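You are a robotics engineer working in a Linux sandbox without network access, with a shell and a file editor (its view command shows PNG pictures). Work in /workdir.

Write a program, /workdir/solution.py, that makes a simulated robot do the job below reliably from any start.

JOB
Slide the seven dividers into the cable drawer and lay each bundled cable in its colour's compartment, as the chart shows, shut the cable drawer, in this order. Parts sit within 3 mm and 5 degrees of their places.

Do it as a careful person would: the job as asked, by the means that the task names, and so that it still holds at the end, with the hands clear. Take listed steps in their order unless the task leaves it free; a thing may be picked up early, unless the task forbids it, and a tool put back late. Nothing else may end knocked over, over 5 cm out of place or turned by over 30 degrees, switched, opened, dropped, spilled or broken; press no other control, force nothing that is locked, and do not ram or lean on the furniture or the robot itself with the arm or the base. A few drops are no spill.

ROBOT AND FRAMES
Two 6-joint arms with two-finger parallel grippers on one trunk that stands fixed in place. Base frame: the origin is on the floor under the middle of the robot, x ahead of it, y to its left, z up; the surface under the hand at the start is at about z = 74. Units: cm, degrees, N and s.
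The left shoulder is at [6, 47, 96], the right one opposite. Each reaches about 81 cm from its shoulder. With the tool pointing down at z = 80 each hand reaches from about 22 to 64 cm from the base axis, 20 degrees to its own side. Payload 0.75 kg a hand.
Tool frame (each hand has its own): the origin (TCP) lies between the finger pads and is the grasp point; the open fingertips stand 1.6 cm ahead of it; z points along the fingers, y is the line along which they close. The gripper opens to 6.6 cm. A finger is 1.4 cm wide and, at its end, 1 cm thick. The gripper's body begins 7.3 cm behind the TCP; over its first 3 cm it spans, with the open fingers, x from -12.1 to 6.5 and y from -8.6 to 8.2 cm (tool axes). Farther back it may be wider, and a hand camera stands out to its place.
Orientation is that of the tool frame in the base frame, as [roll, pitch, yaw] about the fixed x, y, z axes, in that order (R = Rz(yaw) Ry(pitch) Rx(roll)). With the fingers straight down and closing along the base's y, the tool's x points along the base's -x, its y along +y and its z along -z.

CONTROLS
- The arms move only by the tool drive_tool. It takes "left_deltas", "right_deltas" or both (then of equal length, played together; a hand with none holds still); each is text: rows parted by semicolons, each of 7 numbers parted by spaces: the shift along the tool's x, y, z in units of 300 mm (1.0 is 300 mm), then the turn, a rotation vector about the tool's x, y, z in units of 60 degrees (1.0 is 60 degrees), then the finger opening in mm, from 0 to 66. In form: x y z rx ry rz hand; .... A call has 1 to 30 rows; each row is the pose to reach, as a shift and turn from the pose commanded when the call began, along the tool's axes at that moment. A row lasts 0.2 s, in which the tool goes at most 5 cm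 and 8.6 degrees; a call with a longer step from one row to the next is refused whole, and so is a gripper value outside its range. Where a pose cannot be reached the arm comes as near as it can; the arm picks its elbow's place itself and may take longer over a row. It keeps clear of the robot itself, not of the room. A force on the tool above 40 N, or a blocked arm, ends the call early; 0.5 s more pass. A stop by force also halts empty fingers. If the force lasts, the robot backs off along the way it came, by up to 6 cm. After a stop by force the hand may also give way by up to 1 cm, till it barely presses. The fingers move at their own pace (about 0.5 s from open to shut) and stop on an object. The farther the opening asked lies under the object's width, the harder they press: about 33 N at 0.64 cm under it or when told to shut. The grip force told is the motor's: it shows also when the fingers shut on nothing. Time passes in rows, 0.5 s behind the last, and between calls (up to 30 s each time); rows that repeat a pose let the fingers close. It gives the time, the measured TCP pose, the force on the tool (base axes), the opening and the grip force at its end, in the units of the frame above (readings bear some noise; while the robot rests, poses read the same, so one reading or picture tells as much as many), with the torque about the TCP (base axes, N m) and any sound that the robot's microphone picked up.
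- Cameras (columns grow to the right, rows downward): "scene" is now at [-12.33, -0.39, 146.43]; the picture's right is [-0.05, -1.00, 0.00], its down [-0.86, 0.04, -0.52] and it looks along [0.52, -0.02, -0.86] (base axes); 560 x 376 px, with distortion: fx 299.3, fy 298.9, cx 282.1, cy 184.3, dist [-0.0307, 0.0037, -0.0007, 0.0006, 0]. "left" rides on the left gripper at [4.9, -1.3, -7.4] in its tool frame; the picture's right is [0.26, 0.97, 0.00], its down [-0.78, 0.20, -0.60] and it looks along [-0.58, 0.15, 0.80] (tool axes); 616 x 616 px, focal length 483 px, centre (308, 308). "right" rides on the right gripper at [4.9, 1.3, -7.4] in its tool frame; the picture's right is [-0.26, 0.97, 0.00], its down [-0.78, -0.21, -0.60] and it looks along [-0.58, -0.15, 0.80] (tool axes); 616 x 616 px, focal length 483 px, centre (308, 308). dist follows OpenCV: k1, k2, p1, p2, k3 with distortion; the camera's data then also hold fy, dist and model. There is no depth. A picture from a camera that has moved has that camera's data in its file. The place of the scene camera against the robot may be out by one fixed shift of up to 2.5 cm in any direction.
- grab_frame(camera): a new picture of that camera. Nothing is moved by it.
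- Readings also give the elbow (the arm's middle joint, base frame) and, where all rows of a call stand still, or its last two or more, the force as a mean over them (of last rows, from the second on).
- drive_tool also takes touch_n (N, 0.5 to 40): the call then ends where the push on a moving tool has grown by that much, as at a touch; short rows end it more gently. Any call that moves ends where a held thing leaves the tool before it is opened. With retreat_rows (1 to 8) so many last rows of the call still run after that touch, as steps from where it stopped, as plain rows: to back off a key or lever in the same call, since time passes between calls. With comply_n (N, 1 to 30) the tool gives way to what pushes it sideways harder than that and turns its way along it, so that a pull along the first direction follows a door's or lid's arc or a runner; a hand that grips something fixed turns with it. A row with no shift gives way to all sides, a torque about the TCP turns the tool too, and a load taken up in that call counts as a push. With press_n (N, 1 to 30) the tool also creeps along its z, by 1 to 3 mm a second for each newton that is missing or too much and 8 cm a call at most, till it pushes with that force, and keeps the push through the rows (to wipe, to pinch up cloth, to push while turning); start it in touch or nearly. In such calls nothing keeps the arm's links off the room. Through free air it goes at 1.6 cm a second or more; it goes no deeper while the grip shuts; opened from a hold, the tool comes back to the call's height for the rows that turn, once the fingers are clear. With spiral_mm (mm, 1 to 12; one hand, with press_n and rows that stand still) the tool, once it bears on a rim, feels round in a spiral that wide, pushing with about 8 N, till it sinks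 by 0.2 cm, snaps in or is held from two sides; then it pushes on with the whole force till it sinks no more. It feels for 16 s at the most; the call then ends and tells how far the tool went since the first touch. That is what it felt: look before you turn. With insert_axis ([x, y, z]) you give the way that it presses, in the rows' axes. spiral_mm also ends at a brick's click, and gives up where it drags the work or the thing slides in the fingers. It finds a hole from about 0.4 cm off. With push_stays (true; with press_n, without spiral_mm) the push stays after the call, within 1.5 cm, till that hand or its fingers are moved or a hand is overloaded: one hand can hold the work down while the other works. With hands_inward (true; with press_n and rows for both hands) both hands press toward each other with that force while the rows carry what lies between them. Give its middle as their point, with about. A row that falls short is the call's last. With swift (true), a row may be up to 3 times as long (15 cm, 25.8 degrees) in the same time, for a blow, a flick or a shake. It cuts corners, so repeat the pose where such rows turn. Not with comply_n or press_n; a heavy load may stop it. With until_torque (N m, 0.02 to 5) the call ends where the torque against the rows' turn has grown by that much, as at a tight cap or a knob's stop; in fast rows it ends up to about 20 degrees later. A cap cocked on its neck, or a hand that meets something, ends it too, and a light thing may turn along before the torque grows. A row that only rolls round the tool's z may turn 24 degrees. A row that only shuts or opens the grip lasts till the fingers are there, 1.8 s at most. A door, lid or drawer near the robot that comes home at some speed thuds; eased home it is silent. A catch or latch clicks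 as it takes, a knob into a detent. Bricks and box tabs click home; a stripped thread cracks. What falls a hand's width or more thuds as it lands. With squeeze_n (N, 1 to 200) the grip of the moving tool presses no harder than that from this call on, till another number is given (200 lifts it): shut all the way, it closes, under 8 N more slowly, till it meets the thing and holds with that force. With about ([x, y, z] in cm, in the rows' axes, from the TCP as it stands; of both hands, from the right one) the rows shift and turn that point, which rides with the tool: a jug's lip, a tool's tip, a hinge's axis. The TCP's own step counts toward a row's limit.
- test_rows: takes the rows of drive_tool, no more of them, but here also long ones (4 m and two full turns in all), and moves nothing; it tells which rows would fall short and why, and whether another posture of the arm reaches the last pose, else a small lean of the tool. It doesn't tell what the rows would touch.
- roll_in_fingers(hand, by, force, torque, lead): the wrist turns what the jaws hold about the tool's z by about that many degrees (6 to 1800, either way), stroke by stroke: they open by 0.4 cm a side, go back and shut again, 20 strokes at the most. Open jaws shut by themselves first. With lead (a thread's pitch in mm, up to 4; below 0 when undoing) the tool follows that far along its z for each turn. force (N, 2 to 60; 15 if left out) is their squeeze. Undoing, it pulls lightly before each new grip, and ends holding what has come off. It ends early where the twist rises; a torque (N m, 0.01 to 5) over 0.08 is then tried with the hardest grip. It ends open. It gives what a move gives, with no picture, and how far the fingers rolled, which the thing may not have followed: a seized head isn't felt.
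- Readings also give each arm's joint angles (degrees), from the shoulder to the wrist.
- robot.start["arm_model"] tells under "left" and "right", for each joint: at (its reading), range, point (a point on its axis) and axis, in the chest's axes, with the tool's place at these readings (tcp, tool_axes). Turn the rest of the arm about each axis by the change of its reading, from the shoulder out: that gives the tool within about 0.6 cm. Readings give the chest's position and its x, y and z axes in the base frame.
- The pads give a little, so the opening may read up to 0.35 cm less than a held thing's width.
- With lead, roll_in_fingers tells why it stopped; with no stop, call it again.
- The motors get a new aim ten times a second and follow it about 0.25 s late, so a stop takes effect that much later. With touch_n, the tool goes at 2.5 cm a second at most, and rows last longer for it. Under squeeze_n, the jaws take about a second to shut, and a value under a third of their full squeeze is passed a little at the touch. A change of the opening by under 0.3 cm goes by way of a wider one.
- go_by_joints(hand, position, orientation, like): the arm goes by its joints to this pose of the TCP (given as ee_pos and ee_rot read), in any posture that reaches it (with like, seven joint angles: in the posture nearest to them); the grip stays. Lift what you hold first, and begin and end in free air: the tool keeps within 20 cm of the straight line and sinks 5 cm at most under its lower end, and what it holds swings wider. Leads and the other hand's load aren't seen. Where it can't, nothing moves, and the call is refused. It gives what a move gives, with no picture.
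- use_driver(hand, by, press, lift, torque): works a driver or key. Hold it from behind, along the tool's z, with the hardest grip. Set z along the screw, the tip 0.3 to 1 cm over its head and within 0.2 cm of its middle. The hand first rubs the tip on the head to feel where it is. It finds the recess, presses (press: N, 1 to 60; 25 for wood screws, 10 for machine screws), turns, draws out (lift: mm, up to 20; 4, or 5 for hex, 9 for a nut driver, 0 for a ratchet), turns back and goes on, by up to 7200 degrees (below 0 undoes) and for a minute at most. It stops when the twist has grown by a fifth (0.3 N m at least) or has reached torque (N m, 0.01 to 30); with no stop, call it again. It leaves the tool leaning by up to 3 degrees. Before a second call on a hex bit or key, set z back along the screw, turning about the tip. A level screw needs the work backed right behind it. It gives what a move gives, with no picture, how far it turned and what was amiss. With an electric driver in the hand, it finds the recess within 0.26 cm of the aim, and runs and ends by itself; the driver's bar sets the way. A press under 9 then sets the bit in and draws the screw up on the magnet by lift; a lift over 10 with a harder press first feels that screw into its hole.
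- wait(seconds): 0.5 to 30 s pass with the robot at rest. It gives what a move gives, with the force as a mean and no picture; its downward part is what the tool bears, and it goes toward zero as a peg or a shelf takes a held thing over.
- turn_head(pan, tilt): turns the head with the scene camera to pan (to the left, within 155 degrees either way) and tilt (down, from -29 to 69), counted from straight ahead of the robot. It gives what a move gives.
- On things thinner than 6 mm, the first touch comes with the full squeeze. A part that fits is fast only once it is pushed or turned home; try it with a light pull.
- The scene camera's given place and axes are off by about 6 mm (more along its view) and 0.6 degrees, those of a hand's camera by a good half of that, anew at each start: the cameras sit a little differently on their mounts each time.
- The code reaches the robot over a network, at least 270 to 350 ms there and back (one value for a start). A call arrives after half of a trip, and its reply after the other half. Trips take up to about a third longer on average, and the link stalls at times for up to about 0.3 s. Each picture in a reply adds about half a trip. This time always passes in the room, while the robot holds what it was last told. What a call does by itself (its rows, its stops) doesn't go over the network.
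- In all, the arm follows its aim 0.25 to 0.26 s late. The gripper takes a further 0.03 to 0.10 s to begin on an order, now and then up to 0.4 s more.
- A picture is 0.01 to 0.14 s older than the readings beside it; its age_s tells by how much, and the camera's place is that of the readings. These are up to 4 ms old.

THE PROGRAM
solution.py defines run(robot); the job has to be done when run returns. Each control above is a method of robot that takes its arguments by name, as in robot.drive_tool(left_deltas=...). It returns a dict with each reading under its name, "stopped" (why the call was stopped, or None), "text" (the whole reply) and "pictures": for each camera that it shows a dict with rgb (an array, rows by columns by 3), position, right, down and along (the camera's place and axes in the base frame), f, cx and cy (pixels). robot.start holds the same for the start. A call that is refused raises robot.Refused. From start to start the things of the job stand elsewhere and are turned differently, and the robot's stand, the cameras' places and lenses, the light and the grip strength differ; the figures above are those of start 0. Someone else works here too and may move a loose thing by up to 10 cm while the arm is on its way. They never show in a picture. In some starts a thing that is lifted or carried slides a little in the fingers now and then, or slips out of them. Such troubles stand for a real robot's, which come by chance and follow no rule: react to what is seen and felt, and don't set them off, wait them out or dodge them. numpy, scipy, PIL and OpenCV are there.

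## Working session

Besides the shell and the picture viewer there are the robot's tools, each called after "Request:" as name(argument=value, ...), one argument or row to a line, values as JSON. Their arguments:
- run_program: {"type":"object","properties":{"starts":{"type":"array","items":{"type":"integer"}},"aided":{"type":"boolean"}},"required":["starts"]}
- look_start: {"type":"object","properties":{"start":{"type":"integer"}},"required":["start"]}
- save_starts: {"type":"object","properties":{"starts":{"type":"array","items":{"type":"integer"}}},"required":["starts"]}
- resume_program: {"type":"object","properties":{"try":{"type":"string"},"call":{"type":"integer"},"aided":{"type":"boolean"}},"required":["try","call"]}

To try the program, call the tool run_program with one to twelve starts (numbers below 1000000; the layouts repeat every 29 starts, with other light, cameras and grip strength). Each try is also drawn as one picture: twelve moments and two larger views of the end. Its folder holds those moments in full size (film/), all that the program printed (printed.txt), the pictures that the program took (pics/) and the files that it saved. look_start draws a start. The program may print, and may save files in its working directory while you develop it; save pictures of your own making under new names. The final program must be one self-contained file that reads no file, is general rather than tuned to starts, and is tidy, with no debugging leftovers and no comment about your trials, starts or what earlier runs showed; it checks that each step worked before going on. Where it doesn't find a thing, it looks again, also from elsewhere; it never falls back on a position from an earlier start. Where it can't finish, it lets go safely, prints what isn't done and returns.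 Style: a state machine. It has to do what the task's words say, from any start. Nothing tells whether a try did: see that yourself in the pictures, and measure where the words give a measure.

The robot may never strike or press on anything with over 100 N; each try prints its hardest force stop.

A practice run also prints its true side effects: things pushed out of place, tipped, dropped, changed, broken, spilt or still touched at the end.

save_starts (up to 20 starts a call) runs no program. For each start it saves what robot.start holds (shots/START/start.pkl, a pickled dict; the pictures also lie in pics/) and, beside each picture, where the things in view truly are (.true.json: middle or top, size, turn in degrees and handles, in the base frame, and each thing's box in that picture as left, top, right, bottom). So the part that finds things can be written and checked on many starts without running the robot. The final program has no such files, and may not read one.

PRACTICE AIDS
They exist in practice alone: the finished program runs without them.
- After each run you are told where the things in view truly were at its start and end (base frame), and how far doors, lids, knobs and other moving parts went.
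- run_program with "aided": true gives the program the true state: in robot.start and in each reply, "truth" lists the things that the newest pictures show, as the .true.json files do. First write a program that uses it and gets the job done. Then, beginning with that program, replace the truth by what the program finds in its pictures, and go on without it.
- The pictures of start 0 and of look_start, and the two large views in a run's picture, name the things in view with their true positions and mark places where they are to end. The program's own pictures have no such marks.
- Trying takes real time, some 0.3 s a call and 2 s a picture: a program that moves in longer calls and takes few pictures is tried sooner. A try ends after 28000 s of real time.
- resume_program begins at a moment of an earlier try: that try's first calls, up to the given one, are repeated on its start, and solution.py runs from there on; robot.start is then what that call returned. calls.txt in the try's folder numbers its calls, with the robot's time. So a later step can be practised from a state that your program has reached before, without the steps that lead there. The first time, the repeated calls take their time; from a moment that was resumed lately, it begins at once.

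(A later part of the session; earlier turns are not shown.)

```bash
cd /workdir; ls; ls dev src; cat src/a_head.py src/b_kin.py src/c_shapes.py
```

```text
dev
pics
runs
shots
solution.py
src
start0
dev:
P.pkl
ba0.py
ba1.py
ba2.py
base.py
c.png
crop.py
fing.py
fits.pkl
ims.pkl
k.py
lab.py
lib0.py
m.png
m0.png
m12.png
m18.png
m2.py
m24.png
m6.png
mk.sh
mont.py
plot.py
r.png
reach.py
rect.py
sc.py
st.py
st2.py
st3.py
sum.py
sw.py
t_cal.py
t_div.py
t_dr.py
t_fing.py
t_lab.py
t_lag.py
v.png
viz.py
x_data.py
x_ins.py
x_sing.py

src:
a_head.py
b_kin.py
c_shapes.py
d_vision.py
e_drawer.py
f_divider.py
g_arm.py
"""Fit seven dividers into the cable drawer, sort eight cables into it and shut it.

Lengths are in cm and angles in degrees; poses are 4x4 matrices.  A hand's pose is that of the
point midway between its fingertips, with the tool's axes.
"""
import copy

import cv2
import numpy as np
from scipy.optimize import least_squares, linear_sum_assignment
from scipy.spatial.transform import Rotation


# ------------------------------------------------------------------ geometry

def turn(axis, angle):
    return Rotation.from_euler(axis, angle, degrees=True).as_matrix()


def pose(position=(0, 0, 0), rotation=None):
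    T = np.eye(4)
    T[:3, 3] = position
    if rotation is not None:
        T[:3, :3] = rotation
    return T


def inverse(T):
    return pose(-T[:3, :3].T @ T[:3, 3], T[:3, :3].T)


def apply(T, points):
    return np.asarray(points, float) @ T[:3, :3].T + T[:3, 3]


def to_vector(T):
    """Shift and rotation vector of a pose."""
    return np.r_[T[:3, 3], Rotation.from_matrix(T[:3, :3]).as_rotvec(degrees=True)]


def from_vector(v):
    return pose(v[:3], Rotation.from_rotvec(np.array(v[3:]), degrees=True).as_matrix())


def shifted(T, by):
    return pose(by) @ T


def blend(A, B, part):
    return A @ from_vector(part * to_vector(inverse(A) @ B))


def wrap(angle, period=360.0):
    return (angle + period / 2) % period - period / 2


def heading(v):
    return float(np.degrees(np.arctan2(v[1], v[0])))


def attitude(yaw=0.0, lean=0.0, roll=0.0):
    """Fingers down, then leant so that they point ahead, rolled to the left, and yawed."""
    return turn('z', yaw) @ turn('x', roll) @ turn('y', 180 - lean)


# ------------------------------------------------------------------ kinematics

UPPER_ARM, FOREARM, WRIST_TO_TCP, TCP_TO_TIP = 30.59, 30.0, 19.97, 1.6
ELBOW_OFFSET = 11.23
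SHOULDERS = {'left': np.array([6.0, 47.0, 96.0]), 'right': np.array([6.0, -47.0, 96.0])}
JOINT_SIGNS = {'left': np.array([-1, 1, 1, -1, 1, -1]), 'right': np.ones(6)}
JOINT_LOW = np.array([-172, -100, 14, -172, -102, -172])
JOINT_HIGH = np.array([172, 68.5, 175, 172, 123, 172])


def forward(side, q):
    """The fingertips' pose at these joint angles."""
    waist, upper, fore = turn('z', q[0]), turn('y', q[1] + ELBOW_OFFSET), turn('y', q[1] + q[2])
    R = waist @ fore @ Rotation.from_euler('ZYZ', q[3:], degrees=True).as_matrix()
    wrist = SHOULDERS[side] + waist @ (UPPER_ARM * upper[:, 2] + FOREARM * fore[:, 2])
    return pose(wrist + (WRIST_TO_TCP + TCP_TO_TIP) * R[:, 2], R)


def postures(side, T):
    """The joint angles, within their ranges, that give this pose: none, one or two wrist branches."""
    w = T[:3, 3] - (WRIST_TO_TCP + TCP_TO_TIP) * T[:3, 2] - SHOULDERS[side]
    d = np.linalg.norm(w)
    if not 5 < d < UPPER_ARM + FOREARM:
        return []
    slope = np.degrees(np.arccos(w[2] / d))
    upper = slope - np.degrees(np.arccos((UPPER_ARM ** 2 + d * d - FOREARM ** 2) / (2 * UPPER_ARM * d)))
    fore = slope + np.degrees(np.arccos((FOREARM ** 2 + d * d - UPPER_ARM ** 2) / (2 * FOREARM * d)))
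    M = (turn('z', heading(w)) @ turn('y', fore)).T @ T[:3, :3]
    arm = [heading(w), upper - ELBOW_OFFSET, fore - upper + ELBOW_OFFSET]
    roll, spin = heading(M[:, 2]), heading([-M[2, 0], M[2, 1]])
    bend = np.degrees(np.arccos(np.clip(M[2, 2], -1, 1)))
    both = [np.array(arm + [roll, bend, spin]), np.array(arm + [wrap(roll + 180), -bend, wrap(spin + 180)])]
    return [q for q in both if (q > JOINT_LOW).all() and (q < JOINT_HIGH).all()]


def nearest_posture(side, T, like):
    return min(postures(side, T), key=lambda q: np.abs(q - like).sum(), default=None)


# ------------------------------------------------------------------ shapes of the things

COLOURS = ('white', 'grey', 'black', 'blue', 'green', 'yellow', 'pink', 'red')
TABLE_Z = 74.0

# The drawer's frame: origin in the middle of its floor, x towards its back.
FLOOR_Z = 75.6
PITCH = 6.0
HALF_INSIDE, BLOCK_X, BLOCK_TOP, WALL_TOP, GROOVE = 7.53, 7.0, 3.6, 4.0, 0.46
PANEL_X, PANEL_Y, PANEL_FOOT, PANEL_TOP = -9.09, 24.96, -0.78, 5.42
SIDE_IN, SIDE_OUT, BACK_OUT = 23.81, 24.78, 8.27
CABINET_X, CABINET_Y, CABINET_OPENING, CABINET_TOP = 7.95, 26.75, 5.8, 7.35
LABEL_WIDTH, LABEL_HEIGHT, LABEL_X, LABEL_Z = 3.63, 1.83, 6.95, 2.235

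# A divider's frame: origin in its middle, x along it, z up.
DIVIDER = np.array([14.9, 0.4, 4.0])


def compartment_y(index):
    return (3.5 - index) * PITCH


def groove_y(index):
    return (3 - index) * PITCH


def box(x0, x1, y0, y1, z0, z1):
    return np.sort([[x0, y0, z0], [x1, y1, z1]], axis=0)


def label_corners(index):
    corners = np.array([[0, 1, 1], [0, -1, 1], [0, -1, -1], [0, 1, -1]]) * [0, LABEL_WIDTH / 2, LABEL_HEIGHT / 2]
    return corners + [LABEL_X, compartment_y(index), LABEL_Z]


def drawer_shape():
    """The drawer's clearly visible edges and the solid boxes that may hide them."""
    edges, solids = [], []
    for index in range(len(COLOURS)):
        corners = label_corners(index)
        edges += [(corners[k - 1], corners[k]) for k in range(4)]
        low, high = compartment_y(index) + np.array([-1, 1]) * (PITCH - GROOVE) / 2
        edges.append(([BLOCK_X, low, 0], [BLOCK_X, high, 0]))
        solids.append(box(BLOCK_X, HALF_INSIDE, low, high, 0, BLOCK_TOP))
    for s in (-1, 1):
        edges += [([-HALF_INSIDE, s * y, WALL_TOP], [BLOCK_X, s * y, WALL_TOP]) for y in (SIDE_IN, SIDE_OUT)]
        edges.append(([-BLOCK_X, s * SIDE_IN, 0], [BLOCK_X, s * SIDE_IN, 0]))
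        edges.append(([PANEL_X, s * PANEL_Y, PANEL_TOP], [-HALF_INSIDE, s * PANEL_Y, PANEL_TOP]))
        solids.append(box(-HALF_INSIDE, BACK_OUT, s * SIDE_IN, s * SIDE_OUT, -0.5, WALL_TOP))
    for x, z in ((BACK_OUT, WALL_TOP), (-HALF_INSIDE, PANEL_TOP), (PANEL_X, PANEL_FOOT)):
        edges.append(([x, -SIDE_IN, z], [x, SIDE_IN, z]))
    solids.append(box(PANEL_X, -HALF_INSIDE, -PANEL_Y, PANEL_Y, PANEL_FOOT, PANEL_TOP))
    solids.append(box(-HALF_INSIDE, BACK_OUT, -SIDE_IN, SIDE_IN, -0.5, 0))
    solids.append(box(CABINET_X, CABINET_X + 18, -CABINET_Y, CABINET_Y, CABINET_OPENING, CABINET_TOP))
    return np.array(edges, float), solids


# The hand's frame: origin between the fingertips.  The finger on the +y side, at no opening:
FINGER = np.array([[0.52, 0, 0], [-0.52, 0, 0], [0.52, 0.25, 0], [-0.52, 0.25, 0], [1.7, 2.75, -6],
                   [1.9, 0.65, -6], [-2.7, 0.6, -6], [-2.7, 1.6, -6], [2.4, 2.9, -7.2], [2.4, 0.7, -7.2]])
FINGER_OUTLINE = np.array([[[0.515, 0, 0], [-0.515, 0, 0]], [[0.515, 0, 0], [0.909, 0.914, -2]],
                           [[-0.515, 0, 0], [-1.229, 0.198, -2]]])


def finger_points(points, side, gap):
    return (np.asarray(points, float) + [0, gap / 2, 0]) * [1, side, 1]
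```

```bash
cd /workdir; cat src/d_vision.py src/e_drawer.py src/f_divider.py
```

```text
# ------------------------------------------------------------------ pictures and model fitting

class Picture:
    """A picture without distortion.  `camera` is its pose; `free` is False where fingers hide the view."""

    def __init__(self, data):
        rgb = np.ascontiguousarray(data['rgb'])
        self.f, self.centre = float(data['f']), np.array([data['cx'], data['cy']]) - 0.5
        if 'dist' in data:
            K = np.array([[self.f, 0, self.centre[0]], [0, data['fy'], self.centre[1]], [0, 0, 1]])
            square = np.array([[self.f, 0, self.centre[0]], [0, self.f, self.centre[1]], [0, 0, 1]])
            rgb = cv2.undistort(rgb, K, np.array(data['dist'], float), None, square)
        self.rgb = cv2.GaussianBlur(rgb.astype(np.float32), (0, 0), 0.6)
        axes = np.array([data['right'], data['down'], data['along']]).T
        self.camera = pose(data['position'], Rotation.from_matrix(axes).as_matrix())
        self.free = np.ones(rgb.shape[:2], bool)

    def pixels(self, points):
        """Where points given in the camera's frame fall."""
        return self.centre + self.f * points[..., :2] / np.maximum(points[..., 2:], 0.1)

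    def project(self, points):
        return self.pixels(apply(inverse(self.camera), points))

    def shows(self, pixels, margin=4):
        size = np.array(self.free.shape[::-1])
        at = np.clip(pixels, 0, size - 1).astype(int)
        return ((pixels > margin) & (pixels < size - 1 - margin)).all(-1) & self.free[at[..., 1], at[..., 0]]

    def on_level(self, pixels, z):
        """The points at height z that these pixels look at."""
        rays = np.concatenate([(pixels - self.centre) / self.f, np.ones_like(pixels[..., :1])], -1)
        rays = rays @ self.camera[:3, :3].T
        return self.camera[:3, 3] + rays * (z - self.camera[2, 3]) / np.minimum(rays[..., 2:], -0.02)

    def mask_fingers(self, mount, gap, sides=(-1, 1), margin=5):
        hidden = np.zeros(self.free.shape, np.uint8)
        for side in sides:
            outline = self.pixels(apply(inverse(mount), finger_points(FINGER, side, gap)))
            cv2.fillConvexPoly(hidden, cv2.convexHull(outline.astype(np.int32)), 1)
        self.free = cv2.dilate(hidden, np.ones((2 * margin + 1,) * 2, np.uint8)) == 0


def sample(image, pixels):
    pixels = np.asarray(pixels, np.float32)
    grid = pixels.reshape(len(pixels), -1, 2)
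    values = cv2.remap(image, grid, None, cv2.INTER_LINEAR, borderMode=cv2.BORDER_REPLICATE)
    return values.reshape(pixels.shape[:-1] + image.shape[2:])


def edge_points(edges, spacing):
    """Points spread along the edges, the edges' directions there, and which edge each is on."""
    lengths = np.linalg.norm(edges[:, 1] - edges[:, 0], axis=1)
    counts = np.maximum(3, lengths / spacing).astype(int)
    which = np.repeat(np.arange(len(edges)), counts)
    part = np.concatenate([np.arange(1, n + 1) / (n + 1) for n in counts])[:, None]
    start, span = edges[which, 0], edges[which, 1] - edges[which, 0]
    return start + part * span, span / lengths[which, None], which


def unhidden(eye, points, solids):
    if not len(solids):
        return np.ones(len(points), bool)
    solids, rays = np.array(solids), (points - eye)[:, None] + 1e-9
    a, b = (solids[:, 0] + 0.02 - eye) / rays, (solids[:, 1] - 0.02 - eye) / rays
    enter, leave = np.minimum(a, b).max(2), np.maximum(a, b).min(2)
    return ~((enter < leave) & (enter < 1) & (leave > 0)).any(1)


def edge_strength(picture, pixels, along, radius):
    """Colour contrast across each point's edge, at offsets of up to `radius` pixels."""
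    normals = along[:, ::-1] * [1, -1]
    offsets = np.arange(-radius - 1, radius + 1.01, 0.25)
    line = pixels[:, None] + offsets[:, None] * normals[:, None]
    values = sum(sample(picture.rgb, line + k * along[:, None]) for k in (-3, -1.5, 0, 1.5, 3)) / 5
    values /= values.mean(1, keepdims=True) + 15
    return np.linalg.norm(values[:, 4:] - values[:, :-4], axis=2), offsets[2:-2], normals


def find_edges(picture, pixels, along, radius):
    """The strongest edge near each point: its pixel, the normal, and whether there is one."""
    strength, offsets, normals = edge_strength(picture, pixels, along, radius)
    peaks = np.zeros_like(strength)
    inner = strength[:, 2:-2]
    peaks[:, 2:-2] = inner * (inner >= strength[:, 1:-3]) * (inner >= strength[:, 3:-1])
    best = np.clip((peaks / (1 + (offsets / radius) ** 2)).argmax(1), 2, len(offsets) - 3)
    before, at, after = (strength[np.arange(len(best)), best + k] for k in (-2, 0, 2))
    shift = offsets[best] + np.clip(0.25 * (before - after) / (before - 2 * at + after - 1e-6), -0.3, 0.3)
    return pixels + shift[:, None] * normals, normals, peaks[np.arange(len(best)), best] > 0.035


def adjust(picture, T, points, pixels, normals, prior, weight, noise):
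    """Move T (thing to camera) so that the points fall on the pixels, as measured along the normals."""
    for _ in range(5):
        seen = apply(T, points)
        errors = ((picture.pixels(seen) - pixels) * normals).sum(1)
        slope = np.c_[normals, -(normals * seen[:, :2]).sum(1) / seen[:, 2]] * picture.f / seen[:, 2:] @ T[:3, :3]
        J = np.c_[slope, np.radians(np.cross(points, slope))]
        trust = J.T / (noise ** 2 + errors ** 2)
        information = trust @ J + weight
        T = T @ from_vector(-np.linalg.solve(information, trust @ errors + weight @ to_vector(inverse(prior) @ T)))
    return T, errors, information


class Fit:
    """A thing's pose in the camera's frame, refined until its edges lie on those of the picture."""

    def __init__(self, picture, T, edges, solids, spread, radii, prior=None, spacing=0.4):
        prior = T if prior is None else prior
        weight = np.diag(1 / np.square(spread)) if np.ndim(spread) == 1 else np.linalg.inv(spread)
        points, directions, which = edge_points(edges, spacing)
        self.T, self.count, self.share, self.covariance = T, 0, 0.0, np.linalg.inv(weight)
        for radius in radii:
            pixels = picture.pixels(apply(self.T, points))
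            use = picture.shows(pixels) & (apply(self.T, points)[:, 2] > 2)
            use[use] = unhidden(inverse(self.T)[:3, 3], points[use], solids)
            if use.sum() < 8:
                return
            along = picture.pixels(apply(self.T, points[use] + 0.01 * directions[use])) - pixels[use]
            along /= np.linalg.norm(along, axis=1, keepdims=True) + 1e-12
            found, normals, ok = find_edges(picture, pixels[use], along, radius)
            self.T, errors, information = adjust(picture, self.T, points[use][ok], found[ok], normals[ok],
                                                 prior, weight, max(0.5, radius / 4))
            self.count = int((np.abs(errors) < 0.8).sum())
            self.share, self.covariance = self.count / use.sum(), np.linalg.inv(information)
            self.detail = (points[use][ok], found[ok], normals[ok], which[use][ok], errors)


def fit_mount(pictures, mount, gap):
    """The camera's pose on the hand, corrected by where the open fingers stand dark in all the pictures."""
    shadow = copy.copy(pictures[0])
    shadow.rgb = np.minimum(np.max([p.rgb.max(2) for p in pictures], axis=0), 130)[..., None].repeat(3, 2)
    shadow.free = np.ones_like(shadow.free)
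    edges = np.concatenate([finger_points(FINGER_OUTLINE, side, gap) for side in (-1, 1)])
    fit = Fit(shadow, inverse(mount), edges, [], [0.5, 0.5, 0.3, 0.3, 0.3, 0.3], (45, 20, 8, 3, 2), spacing=0.08)
    return inverse(fit.T) if fit.share > 0.5 else None


# ------------------------------------------------------------------ seeing the drawer

LABEL_COLOURS = np.array([[1, 1, 1], [.65, .66, .7], [.17, .17, .18], [.45, .68, .98], [.4, .75, .5],
                          [.95, .85, .35], [.95, .62, .78], [.78, .15, .15]])


def find_labels(picture):
    """The white-rimmed labels that show whole: (corners, colour's name)."""
    pale = (picture.rgb[..., 2] > 0.55 * picture.rgb[..., 0] + 2) & (picture.rgb.max(2) > 60)
    outlines, _ = cv2.findContours(pale.astype(np.uint8), cv2.RETR_LIST, cv2.CHAIN_APPROX_NONE)
    labels = []
    for outline in outlines:
        area = -cv2.contourArea(outline, True)
        if not 200 < area < 14000:
            continue
        hull = cv2.convexHull(outline)
        quad = cv2.approxPolyDP(hull, 0.035 * cv2.arcLength(hull, True), True)
        if len(quad) != 4 or abs(cv2.contourArea(quad) / area - 1) > 0.15:
            continue
        quad = quad[:, 0].astype(float)
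        middle = quad.mean(0)
        if quad.min() < 2 or quad.max() > len(picture.rgb) - 3:
            continue
        inside = np.median(sample(picture.rgb, middle + 0.4 * (quad - middle)), axis=0)
        rim = np.median(sample(picture.rgb, middle + 0.9 * ((quad + np.roll(quad, 1, 0)) / 2 - middle)), axis=0)
        misfit = np.linalg.norm(LABEL_COLOURS - inside / (rim + 1), axis=1)
        if misfit.min() < 0.3:
            labels.append((quad, COLOURS[misfit.argmin()]))
    return labels


def pose_from_labels(picture, guess, order):
    """The drawer's pose in the camera's frame from its labels' corners, starting from a rough guess."""
    matches = []
    for quad, colour in find_labels(picture):
        corners = label_corners(order.index(colour))
        expected = picture.pixels(apply(guess, corners))
        quad = min((np.roll(q, k, 0) for q in (quad, quad[::-1]) for k in range(4)),
                   key=lambda q: np.abs(q - q.mean(0) - expected + expected.mean(0)).sum())
        size = np.linalg.norm(np.ptp(expected, axis=0))
        if np.abs(quad - quad.mean(0) - expected + expected.mean(0)).max() < 0.2 * size:
            matches.append((corners, quad, (quad - expected).mean(0), size))
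    groups = [[m for m in matches if np.linalg.norm(m[2] - seed[2]) < 0.6 * seed[3]] for seed in matches]
    group = max(groups, key=len, default=[])
    if not group:
        return None
    points, pixels = (np.repeat(np.concatenate([m[k] for m in group]), 2, axis=0) for k in (0, 1))
    normals, T = np.tile(np.eye(2), (len(points) // 2, 1)), guess
    for noise in (40, 6, 2):
        T = adjust(picture, T, points, pixels, normals, guess, np.diag([0.01] * 3 + [0.1] * 3), noise)[0]
    return T


def fit_drawer(picture, guess, order, filled=()):
    """Fit of the drawer in a hand's picture, or None; `filled` lists the grooves that hold a divider."""
    edges, solids = drawer_shape()
    solids += [box(-HALF_INSIDE, HALF_INSIDE, groove_y(k) - 0.3, groove_y(k) + 0.3, 0, DIVIDER[2]) for k in filled]
    spread = [5, 5, 5, 4, 4, 4]
    start = pose_from_labels(picture, guess, order)
    if start is None:
        return None
    rims = np.array([(c[k - 1], c[k]) for c in map(label_corners, range(len(order))) for k in range(4)])
    labels = Fit(picture, start, rims, solids, spread, (6, 3, 2), guess)
    row = pose([LABEL_X, 0, LABEL_Z])
    tilts = [labels.T @ row @ pose(rotation=turn('y', tilt)) @ inverse(row) for tilt in (0, -2, 2, -4, 4)]
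    fit = max((Fit(picture, T, edges, solids, spread, (5, 3, 2), guess) for T in tilts), key=lambda f: f.count)
    return fit if labels.share > 0.55 and labels.count >= 30 and fit.share > 0.45 else None


# ------------------------------------------------------------------ seeing dividers

BEVEL = 0.06


def divider_edges(eye):
    """The edges of a divider that show from this place in its frame: its outline, then the creases."""
    facing = np.where(np.abs(eye) > DIVIDER / 2, np.sign(eye), 0)
    half = DIVIDER / 2 - [BEVEL, 0, BEVEL]
    outline, creases = [], []
    for along, a, b in ((0, 1, 2), (2, 0, 1), (1, 0, 2)):
        for sign_a in (-1, 1):
            for sign_b in (-1, 1):
                ends = np.zeros((2, 3))
                ends[:, along], ends[:, a], ends[:, b] = (-half[along], half[along]), sign_a * half[a], sign_b * half[b]
                faces = int(facing[a] == sign_a) + int(facing[b] == sign_b)
                if faces:
                    (outline if faces == 1 else creases).append(ends)
    return np.array(outline), np.array(creases).reshape(-1, 2, 3)


def outline_scores(picture, poses, edges, spacing=0.5, reach=2.0):
    """For each pose (thing to camera), the mean contrast across those parts of the edges that show."""
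    points, directions, _ = edge_points(edges, spacing)
    scores = []
    for batch in np.array_split(poses, 1 + len(poses) // 1500):
        rotations, origins = batch[:, :3, :3].transpose(0, 2, 1), batch[:, None, :3, 3]
        pixels = picture.pixels(points @ rotations + origins)
        across = (picture.pixels((points + 0.01 * directions) @ rotations + origins) - pixels)[..., ::-1] * [1, -1]
        across *= reach / (np.linalg.norm(across, axis=2, keepdims=True) + 1e-9)
        one, other = sample(picture.rgb, pixels + across), sample(picture.rgb, pixels - across)
        contrast = np.minimum(np.linalg.norm((one - other) / (one + other + 30), axis=2), 0.15)
        shown = picture.shows(pixels)
        scores.append((contrast * shown).sum(1) / np.maximum(shown.sum(1), 0.3 * len(points)))
    return np.concatenate(scores) / 0.15


def pose_grid(*ranges):
    """All small motions whose shifts and turns are drawn from these six lists."""
    v = np.stack(np.meshgrid(*ranges, indexing='ij'), -1).reshape(-1, 6).astype(float)
    grid = np.tile(np.eye(4), (len(v), 1, 1))
    grid[:, :3, :3], grid[:, :3, 3] = Rotation.from_rotvec(v[:, 3:], degrees=True).as_matrix(), v[:, :3]
    return grid


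def span(limit, step):
    return np.arange(-round(limit / step), round(limit / step) + 1) * step


def fit_divider(picture, guess, grid, spread, about=np.eye(4), solids=()):
    """A divider's pose in the world, and the fit, searched on a grid of motions of the frame `about` on it."""
    T = inverse(picture.camera) @ guess @ about
    outline, creases = divider_edges(inverse(inverse(picture.camera) @ guess)[:3, 3])
    outline, creases = apply(inverse(about), outline), apply(inverse(about), creases)
    poses = T @ grid
    scores = outline_scores(picture, poses, np.concatenate([outline, creases]), reach=3)
    fits = [Fit(picture, poses[k], outline, solids, spread, (6, 3, 2), T, spacing=0.08) for k in np.argsort(-scores)[:6]]
    fit = max(fits, key=lambda f: f.count)
    return picture.camera @ fit.T @ inverse(about), fit
```

```bash
cd /workdir; cat src/g_arm.py; cat dev/x_ins.py; cat dev/x_sing.py
```

```text
# ------------------------------------------------------------------ the arms

OPEN, SHUT = 6.6, 0.0
TCP = pose([0, 0, -TCP_TO_TIP])
TIP_OFFSET = pose([0.4, 0, -0.1])


class Setback(Exception):
    """A step did not work as meant; the state machine decides what to do about it."""


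class Arm:
    """One arm.  Its poses are in the world frame, once it has been calibrated against the drawer."""

    def __init__(self, robot, side):
        self.robot, self.side, self.sign = robot, side, 1 if side == 'left' else -1
        self.take(robot.start)
        self.read_mount = inverse(forward(side, self.joints)) @ Picture(robot.start['pictures'][side]).camera
        self.mount = inverse(TIP_OFFSET) @ self.read_mount
        self.offsets, self.shift = np.zeros(6), np.zeros(3)
        self.aim = forward(side, self.joints)
        self.target, self.sense, self.bias = self.joints, np.zeros(6), np.zeros((2, 6))
        self.opening = OPEN

    def take(self, reply):
        """Note the readings of a reply."""
        self.reply = reply
        self.gap = reply[f'{self.side}_finger_gap']
        self.force = np.array(reply[f'{self.side}_force'])
        self.joints = np.delete(reply[f'{self.side}_joint angles'], 2) * JOINT_SIGNS[self.side]
        self.read = pose(reply[f'{self.side}_ee_pos'], turn('xyz', reply[f'{self.side}_ee_rot'])) @ inverse(TCP)
        self.refine_joints(self.read)

    def refine_joints(self, read):
        finer = nearest_posture(self.side, read, self.joints)
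        if finer is not None and np.abs(finer - self.joints).max() < 2:
            self.joints = finer

    def pose_at(self, q):
        return shifted(forward(self.side, q + self.offsets), self.shift) @ TIP_OFFSET

    def postures(self, T):
        return [q - self.offsets for q in postures(self.side, shifted(T @ inverse(TIP_OFFSET), -self.shift))]

    def nearest(self, T, like):
        return min(self.postures(T), key=lambda q: np.abs(q - like).sum(), default=None)

    @property
    def pose(self):
        return self.pose_at(self.joints)

    def look(self, fingers=(-1, 1)):
        picture = Picture(self.robot.grab_frame(camera=self.side)['pictures'][self.side])
        self.refine_joints(picture.camera @ inverse(self.read_mount))
        picture.joints, picture.camera = self.joints, self.pose @ self.mount
        picture.mask_fingers(self.mount, self.gap, fingers)
        return picture

    def calibrate(self, sightings):
        """Fit the joints' zero errors and the shoulder's place to (joint angles, true camera pose) pairs."""
        def misfit(x):
            self.offsets, self.shift = x[:6], x[6:]
            errors = [to_vector(inverse(self.pose_at(q)) @ camera @ inverse(self.mount)) for q, camera in sightings]
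            return np.r_[(errors / np.repeat([0.15, 0.3], 3)).ravel(), x / [0.7, 0.7, 0.7, 3, 3, 3, 2, 2, 1]]

        misfit(least_squares(misfit, np.zeros(9), loss='soft_l1').x)

    def lag(self, q, sense):
        """How far gravity and friction leave each joint from its aim when it moves in this sense."""
        upper = UPPER_ARM * np.sin(np.radians(q[1] + ELBOW_OFFSET)) / 30
        weight = forward(self.side, q) @ [0, 0, -13, 1]
        fore = (weight[:3] - SHOULDERS[self.side]) @ turn('z', q[0])[:, 0] / 30 - upper
        load = 0.78 * upper + 0.57 * fore
        wrist = [forward(self.side, q)[2, 2] - forward(self.side, q + np.eye(6)[j])[2, 2] for j in (3, 4)]
        sag = np.array([0, load, 0.37, 31 * wrist[0], 33 * wrist[1], 0])
        friction = np.array([0.15, 0.36 + 0.38 * abs(load), 0.36, 0.1, 0.13, 0.07])
        return sag - sense * friction + self.bias[(sense > 0).astype(int), range(6)]

    def line(self, start, goals, step=2.0):
        """Joint angles along straight lines through the goals, or None if the arm cannot follow them."""
        path, T = [start], self.pose_at(start)
        for goal in goals:
            v = to_vector(inverse(T) @ goal)
            count = int(np.ceil(max(np.linalg.norm(v[:3]) / step, np.linalg.norm(v[3:]) / 5, 0.1)))
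            for k in range(1, count + 1):
                q = self.nearest(blend(T, goal, k / count), path[-1])
                if q is None or np.abs(q - path[-1]).max() > 35:
                    return None
                path.append(q)
            T = goal
        return path[1:]

    def move(self, *goals, opening=None, step=2.0, touching=False, **options):
        """Go in straight lines through the goals.  Returns whether the move ran to its end."""
        path = self.line(self.joints, goals, step)
        if path is None:
            raise Setback(f'the {self.side} arm cannot get there')
        aims, turning = [], self.joints
        for q in path:
            moving = np.abs(q - turning) > [0.05, 0.1, 0.1, 0.15, 0.15, 0.15]
            self.sense, turning = np.where(moving, np.sign(q - turning), self.sense), np.where(moving, q, turning)
            aims.append(forward(self.side, q - self.lag(q, self.sense)))
        self.target = path[-1]
        finished = self.drive(aims + aims[-1:], opening, **options)
        if finished and not touching:
            error = np.clip(self.joints - self.target, -0.6, 0.6)
            self.bias[(self.sense > 0).astype(int), range(6)] += error * [0.6, 0.6, 0.6, 0.25, 0.25, 0.25]
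        return finished

    def drive(self, aims, opening=None, **options):
        self.opening = self.opening if opening is None else opening
        for first in range(0, len(aims), 30):
            batch = aims[first:first + 30]
            rows = [to_vector(inverse(self.aim @ TCP) @ T @ TCP) / np.repeat([30, 60], 3) for T in batch]
            text = ';'.join(' '.join(f'{x:.6f}' for x in row) + f' {10 * self.opening:.1f}' for row in rows)
            self.take(self.robot.drive_tool(**{f'{self.side}_deltas': text}, **options))
            self.aim = batch[-1]
            if self.reply['stopped'] or 'out of reach' in self.reply['text']:
                self.aim, self.bias = self.read, np.zeros((2, 6))
                return False
        return True

    def settle(self, goal, within=0.2, tries=3):
        """Go to the goal, correcting until the fingertips are within this distance of it."""
        for _ in range(tries):
            self.move(goal)
            if np.linalg.norm(self.pose[:3, 3] - goal[:3, 3]) < within:
                break

    def grip(self, opening, **options):
        self.drive([self.aim] * 3, opening, **options)

    def swing(self, q):
        """Go by the joints to this posture."""
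        self.sense = np.sign(q - self.joints)
        self.bias = np.zeros((2, 6))
        aim = forward(self.side, q - self.lag(q, self.sense))
        self.take(self.robot.go_by_joints(
            hand=self.side, position=(aim @ TCP)[:3, 3].tolist(),
            orientation=Rotation.from_matrix(aim[:3, :3]).as_euler('xyz', degrees=True).tolist(),
            like=np.insert(q * JOINT_SIGNS[self.side], 2, 0).tolist()))
        self.aim, self.target = self.read if self.reply['stopped'] else aim, q


import pickle
np.set_printoptions(precision=2,suppress=True,linewidth=170)
OUT=open('log.txt','w'); LOG=[]
def log(*a): print(*a,file=OUT,flush=True)
class Spy:
    def __init__(s,r): s.r=r; s.start=r.start; s.Refused=r.Refused; s.truth=r.start.get('truth'); s.n=0
    def __getattr__(s,k):
        def f(**kw):
            o=getattr(s.r,k)(**kw); s.n+=1
            if k=='grab_frame': s.truth=o.get('truth'); s.pic=o['pictures'][kw['camera']]
            elif o.get('stopped') or 'reach' in o['text']: log('   !!',k,o['text'][o['text'].find('head pan'):][25:400])
            return o
        return f
def things(t,name): return [x for x in (t if isinstance(t,list) else t['things']) if x['name']==name]
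def eul(T): return Rotation.from_matrix(T[:3,:3]).as_euler('xyz',degrees=True)
LEAN=40
GRIP=pose([-DIVIDER[0]/2+4.2,0,DIVIDER[2]/2-1.1],attitude(0,LEAN))
def best(a,T,path=()):
    qs=[q for q in a.postures(T) if a.line(q,path) is not None]
    return min(qs,key=lambda q:abs(q[3])+.3*abs(q[5]))
def run(robot):
    robot=Spy(robot); Dc=things(robot.truth,'cable drawer')[0]['centre']; D=pose([Dc[0]+1.8,Dc[1],FLOOR_Z])
    rack=sorted(things(robot.truth,'divider'),key=lambda t:-t['centre'][1])
    L,R=Arm(robot,'left'),Arm(robot,'right'); L.swing(best(L,pose([22,45,104],attitude()))); a=R
    P=[]
    for T in (pose([D[0,3]-16,D[1,3]-18,92],attitude(0,10)),pose([D[0,3]-14,D[1,3]-26,90],attitude(45,15)),pose([D[0,3]-10,min(-6,D[1,3]),88],attitude(0,30))):
        a.swing(best(a,T)); a.move(T); P.append(a.look())
    a.mount=fit_mount(P,a.mount,a.gap); S=[]
    for p in P:
        p.mask_fingers(a.mount,a.gap); f=fit_drawer(p,inverse(a.pose_at(p.joints)@a.mount)@D,COLOURS)
        if f: S.append((p.joints,D@inverse(f.T)))
    a.calibrate(S); log('cal',len(S),a.offsets,a.shift,a.mount[:3,3],[to_vector(inverse(a.pose_at(q)@a.mount)@c) for q,c in S])
    filled=[]
    def tr(T):
        t=min(things(robot.truth,'divider') or [dict(centre=[0,0,0],yaw=0,tilt=0,foot_top_z=[0,0])],key=lambda x:np.linalg.norm(np.array(x['centre'])-T[:3,3]))
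        return t
    for k,t in zip([k for k in range(6,-1,-1) if D[1,3]+groove_y(k)<0],rack):
        G=pose(t['centre'],turn('z',t['yaw']+90)); look=G@GRIP@pose([0,0,-3.5]); lift=shifted(G@GRIP,[0,0,7])
        up=shifted(look,[0,0,6]); a.swing(best(a,up,[look,G@GRIP,lift])); a.move(look,opening=3.0)
        p=a.look(); G,f=fit_divider(p,G,pose_grid(span(1.5,.3),span(1.2,.1),span(.3,.3),[0],[0],span(3,1)),[3,2,.3,1.5,.7,4]); log(k,'rack',robot.n,G[:3,3],eul(G),f.count,round(f.share,2),t['centre'],a.joints.round())
        a.move(G@GRIP@pose([0,0,-1]),G@GRIP,opening=2.2,step=1); e=to_vector(inverse(G@GRIP)@a.pose); a.settle(G@GRIP,.15,2); log('  at',e,to_vector(inverse(G@GRIP)@a.pose))
        p=a.look(); G,f=fit_divider(p,G,pose_grid(span(.6,.2),span(.3,.05),span(.4,.2),[0],[0],span(1,1)),[3,2,.5,1.5,.7,4]); held0=inverse(a.pose)@G; log('  open',G[:3,3],eul(G),f.count,round(f.share,2),'held',to_vector(GRIP@held0))
        a.grip(SHUT); held0=inverse(a.pose)@G; log('  shut',a.gap,to_vector(GRIP@held0))
        a.move(shifted(a.pose,[0,0,2.5]),shifted(a.pose,[0,0,7]),step=1.2)
        n=held0[:3,1]; v=to_vector(GRIP@held0); held=inverse(GRIP)@from_vector(v*[1,0,1,0,1,0])
        at=lambda Dl,x,z,y=0: Dl@pose([x,groove_y(k)+y,z+2],turn('y',.7))@inverse(held)
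        a.swing(best(a,at(D,-.8,11))); Dl=D; ref=held
        def measure(tag):
            nonlocal Dl,held
            p=a.look((1,)); G,f=fit_divider(p,a.pose@held,pose_grid(span(.5,.1),[0],span(.5,.1),span(1.5,.75),span(6,1.5),[0]),[1,.05,1,1.5,3,.4],inverse(held))
            LOG.append(dict(tag=tag,pic=robot.pic,joints=p.joints,mount=a.mount,camera=p.camera,held=held,ref=ref,truth=tr(G),gap=a.gap,D=Dl,k=k))
            held=inverse(a.pose)@G; p.mask_fingers(a.mount,a.gap); fd=fit_drawer(p,inverse(p.camera)@Dl,COLOURS,filled)
            if fd: Dl=p.camera@fd.T
            X=inverse(Dl)@G; ends=apply(X,[[-7.45,0,-2],[7.45,0,-2]])-[0,groove_y(k),0]; t=tr(G)
            log('  ',tag,robot.n,'near',ends[0],'far',ends[1],'rpy',eul(X),'hd',to_vector(inverse(ref)@held)[[0,2,4]],f.count,fd and fd.count,'D',to_vector(inverse(D)@Dl),'|',np.array(t['centre'])-D[:3,3]-[0,groove_y(k),2],t['foot_top_z'][1]-t['foot_top_z'][0]-4>0 and round(t['foot_top_z'][1]-t['foot_top_z'][0]-4,1),'F',a.force)
            return ends
        a.move(at(D,-.6,7.2)); measure('hover')
        for i in range(4):
            a.move(at(Dl,.15,6.1),step=.6); e=measure('A')
            if abs(e[0,0]+7.3)<.13 and abs(e[:,1]).max()<.2: break
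        for i in range(4):
            a.move(at(Dl,.1,4.7),step=.4); e=measure('B')
            if abs(e[:,1]).max()<.12: break
        a.move(at(Dl,-.25,4.5),at(Dl,-.25,2.3),step=.25,touching=True); e=measure('C')
        if e[:,2].max()<3.2:
            a.move(at(Dl,-.1,0),step=.4,touching=True); e=measure('D')
            if e[:,2].max()>.5: a.move(at(Dl,-.1,-.3),step=.4,touching=True); e=measure('E')
        else:
            a.move(at(Dl,.1,4.7),step=.5); measure('B2'); a.move(at(Dl,.1,4.7),step=.5); measure('B2')
            a.move(at(Dl,-.25,4.5),at(Dl,-.25,2.3),step=.25,touching=True); e=measure('C2')
            a.move(at(Dl,-.1,0),step=.4,touching=True); e=measure('D2')
        a.grip(2.0); a.move(a.pose@pose([0,0,-1.5]),shifted(a.pose,[-2,0,9])); filled.append(k); a.look(); log('  end',tr(D@pose([0,groove_y(k),2])))
    pickle.dump(LOG,open('log.pkl','wb'))
    for x in (8,12,16,20):
        T=pose([x,-15,95],attitude()); a.swing(best(a,T))
        log(x,robot.r.test_rows(right_deltas=';'.join('0 0 %f 0 0 0 20'%(z/30) for z in range(1,28)))['text'][:330])
np.set_printoptions(precision=1,suppress=True,linewidth=170)
def run(robot):
    L,a=Arm(robot,'left'),Arm(robot,'right'); L.swing(L.postures(pose([22,45,104],attitude()))[0])
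    home=a.nearest(pose([45,-15,92],attitude(0,40)),[0,0,90,0,60,0]); a.swing(home)
    def jl(q,step):
        q0=a.target; n=int(np.ceil(np.abs(q-q0).max()/step)); t0=a.reply['time']
        while True:
            Ts=[forward('right',q0+(q-q0)*k/n) for k in range(n+1)]; V=np.array([to_vector(inverse(A@TCP)@B@TCP) for A,B in zip(Ts,Ts[1:])])
            if np.linalg.norm(V[:,:3],axis=1).max()<4.8 and np.linalg.norm(V[:,3:],axis=1).max()<8.3: break
            n+=1
        a.drive(Ts[1:]+Ts[-1:]); a.target=q; tx=a.reply['text']; print('step',step,n,'to',q,'err',a.joints-q,round(a.reply['time']-t0,1),tx[tx.find('head pan')+27:][:200])
        if np.abs(a.joints-q).max()>5: a.swing(q); print('  swung',a.joints-q,a.reply['stopped'])
    for (x,y,yaw),step in (((32,-32,22),8),((32,-32,22),4),((30,-50,-24),8),((30,-45,10),8),((33,-40,-24),4),((36,-47,22),6)):
        T=pose([x,y,84],attitude(yaw,40)); q=min(a.postures(T),key=lambda q:abs(q[3])); jl(q,step); jl(home,step)
    for x in (10,14,18,22):
        T=pose([x,-15,100],attitude()); a.swing(a.nearest(T,home))
        print(x,robot.test_rows(right_deltas=';'.join('0 0 %f 0 0 0 20'%(z/30) for z in range(1,28)))['text'][:230])
```

View /workdir/start0/pics/000_scene.png

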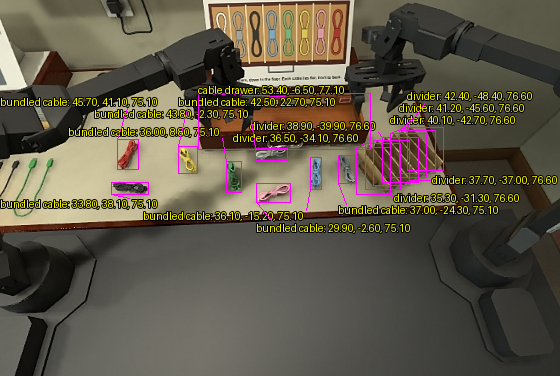

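```bash
cd /workdir; cat runs/009_start0/log.txt; ls runs; cat dev/viz.py dev/mont.py dev/crop.py dev/mk.sh; python -c "
import json;t=json.load(open('shots/0/pics/000_scene.true.json'));print(json.dumps(t)[:1500])"
```

```text
cal 3 [ 0.42  0.05  0.08 -1.97 -1.27 -3.81] [-0.46  0.27 -0.31] [ 4.27  1.44 -9.06] [array([ 0.01, -0.04,  0.01, -0.09, -0.05,  0.05]), array([0.06, 0.09, 0.03, 0.06, 0.04, 0.02]), array([-0.13, -0.02,  0.01, -0.07,  0.14, -0.  ])]
002_start1
004_start0
005_start0
006_start0
007_start0
007_start12
007_start3
007_start9
008_start29
008_start30
008_start31
009_start0
010_start3
from base import *
def draw(p,T,edges,solids=(),o=None,col=(0,255,0),gain=None):
    if o is None:
        o=p.rgb*(gain or min(2.5,200/np.percentile(p.rgb,90))); o[~p.free]=o[~p.free]*.8+[0,0,50]; o=np.clip(o,0,255).astype(np.uint8)
    P,_,_=edge_points(edges,.25); c=apply(T,P); P=P[(c[:,2]>2)&unhidden(inverse(T)[:3,3],P,solids)]; uv=p.pixels(apply(T,P)); uv=uv[p.shows(uv,1)]
    for u,v in uv.round().astype(int): o[v,u]=col
    return o
def sheet(ims,cols,out='dev/v.png',scale=1):
    ims=list(ims)
    while len(ims)%cols: ims.append(ims[0]*0)
    m=np.vstack([np.hstack(ims[i:i+cols]) for i in range(0,len(ims),cols)])
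    if scale!=1: m=cv2.resize(m,None,fx=scale,fy=scale,interpolation=cv2.INTER_AREA if scale<1 else cv2.INTER_NEAREST)
    cv2.imwrite(out,m[...,::-1])
def hand_read(last,side): return pose(last[side+'_ee_pos'],turn('xyz',last[side+'_ee_rot']))@pose([0,0,1.6])
def q_read(last,side): return np.array(last[side+'_joint angles'])[[0,1,3,4,5,6]]*JOINT_SIGNS[side]
np.set_printoptions(precision=2,suppress=True,linewidth=170)
import sys, cv2, numpy as np
out=sys.argv[1]; cols=int(sys.argv[2]); sc=float(sys.argv[3]); fs=sys.argv[4:]
ims=[]
for f in fs:
    i=cv2.imread(f); i=cv2.resize(i,None,fx=sc,fy=sc,interpolation=cv2.INTER_AREA if sc<1 else cv2.INTER_CUBIC)
    cv2.putText(i,f.split('/')[-1][:-4],(3,14),0,0.45,(0,255,255),1); ims.append(i)
H=max(i.shape[0] for i in ims); W=max(i.shape[1] for i in ims)
ims=[cv2.copyMakeBorder(i,0,H-i.shape[0],0,W-i.shape[1],0) for i in ims]
while len(ims)%cols: ims.append(ims[0]*0)
cv2.imwrite(out,np.vstack([np.hstack(ims[i:i+cols]) for i in range(0,len(ims),cols)]))
import sys, cv2, numpy as np
f=sys.argv[1]; x0,y0,x1,y1=map(int,sys.argv[2:6]); sc=float(sys.argv[6]); g=float(sys.argv[7]) if len(sys.argv)>7 else 1
i=cv2.imread(f)[y0:y1,x0:x1]
i=(255*(i/255.)**g).astype(np.uint8)
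cv2.imwrite('dev/c.png',cv2.resize(i,None,fx=sc,fy=sc,interpolation=cv2.INTER_CUBIC))
#!/bin/sh
cd /workdir && cat src/*.py > dev/base.py
{"time_s": 0.0, "things": [{"name": "divider", "centre": [35.3, -31.3, 76.6], "size": [0.4, 14.9, 4.0], "yaw": -68.0, "tilt": 0, "foot_top_z": [74.6, 78.6], "box": [356, 147, 390, 194]}, {"name": "divider", "centre": [36.5, -34.1, 76.6], "size": [0.4, 14.9, 4.0], "yaw": -68.0, "tilt": 0, "foot_top_z": [74.6, 78.6], "box": [365, 143, 400, 189]}, {"name": "divider", "centre": [37.7, -37.0, 76.6], "size": [0.4, 14.9, 4.0], "yaw": -68.0, "tilt": 0, "foot_top_z": [74.6, 78.6], "box": [373, 140, 409, 185]}, {"name": "divider", "centre": [38.9, -39.9, 76.6], "size": [0.4, 14.9, 4.0], "yaw": -68.0, "tilt": 0, "foot_top_z": [74.6, 78.6], "box": [382, 137, 418, 182]}, {"name": "divider", "centre": [40.1, -42.7, 76.6], "size": [0.4, 14.9, 4.0], "yaw": -68.0, "tilt": 0, "foot_top_z": [74.6, 78.6], "box": [390, 133, 426, 177]}, {"name": "divider", "centre": [41.2, -45.6, 76.6], "size": [0.4, 14.9, 4.0], "yaw": -68.0, "tilt": 0, "foot_top_z": [74.6, 78.6], "box": [399, 130, 435, 173]}, {"name": "divider", "centre": [42.4, -48.4, 76.6], "size": [0.4, 14.9, 4.0], "yaw": -68.0, "tilt": 0, "foot_top_z": [74.6, 78.6], "box": [407, 127, 443, 170]}, {"name": "bundled cable", "centre": [43.8, -2.3, 75.1], "size": [10.1, 3.0, 2.3], "yaw": 103.0, "tilt": 0, "foot_top_z": [74.0, 76.3], "box": [255, 148, 287, 160]}, {"name": "bundled cable", "centre": [37.0, -24.3, 75.1], "size": [10.2, 3.1, 2.3], "yaw": 7.0, "tilt": 0, "foot_top_z": [74.0, 76.3], "box": [338, 155, 355, 183]}, {"name": "bundled cable"
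```

```bash
cd /workdir; ls runs/007_start0 runs/007_start0/pics runs/008_start29/pics runs/008_start29 | head -90
```

```text
runs/007_start0:
calls.txt
film
film.png
log.pkl
pics
printed.txt
solution.py
st.pkl

runs/007_start0/pics:
000_left.json
000_left.png
000_right.json
000_right.png
000_scene.json
000_scene.png
005_right.json
005_right.png
007_right.json
007_right.png
010_right.json
010_right.png
012_right.json
012_right.png
015_right.json
015_right.png
017_right.json
017_right.png
019_right.json
019_right.png
022_right.json
022_right.png
024_right.json
024_right.png
026_right.json
026_right.png
029_right.json
029_right.png
031_right.json
031_right.png
033_right.json
033_right.png
036_right.json
036_right.png
038_right.json
038_right.png
041_right.json
041_right.png
043_right.json
043_right.png
046_right.json
046_right.png
100_right.json
100_right.png
105_left.json
105_left.png
107_left.json
107_left.png
109_left.json
109_left.png
112_left.json
112_left.png
114_left.json
114_left.png
116_left.json
116_left.png
118_left.json
118_left.png
121_left.json
121_left.png
123_left.json
123_left.png
125_left.json
125_left.png
128_left.json
128_left.png
130_left.json
130_left.png
132_left.json
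132_left.png
134_left.json
134_left.png
137_left.json
137_left.png
139_left.json
139_left.png
141_left.json
141_left.png
144_left.json
```

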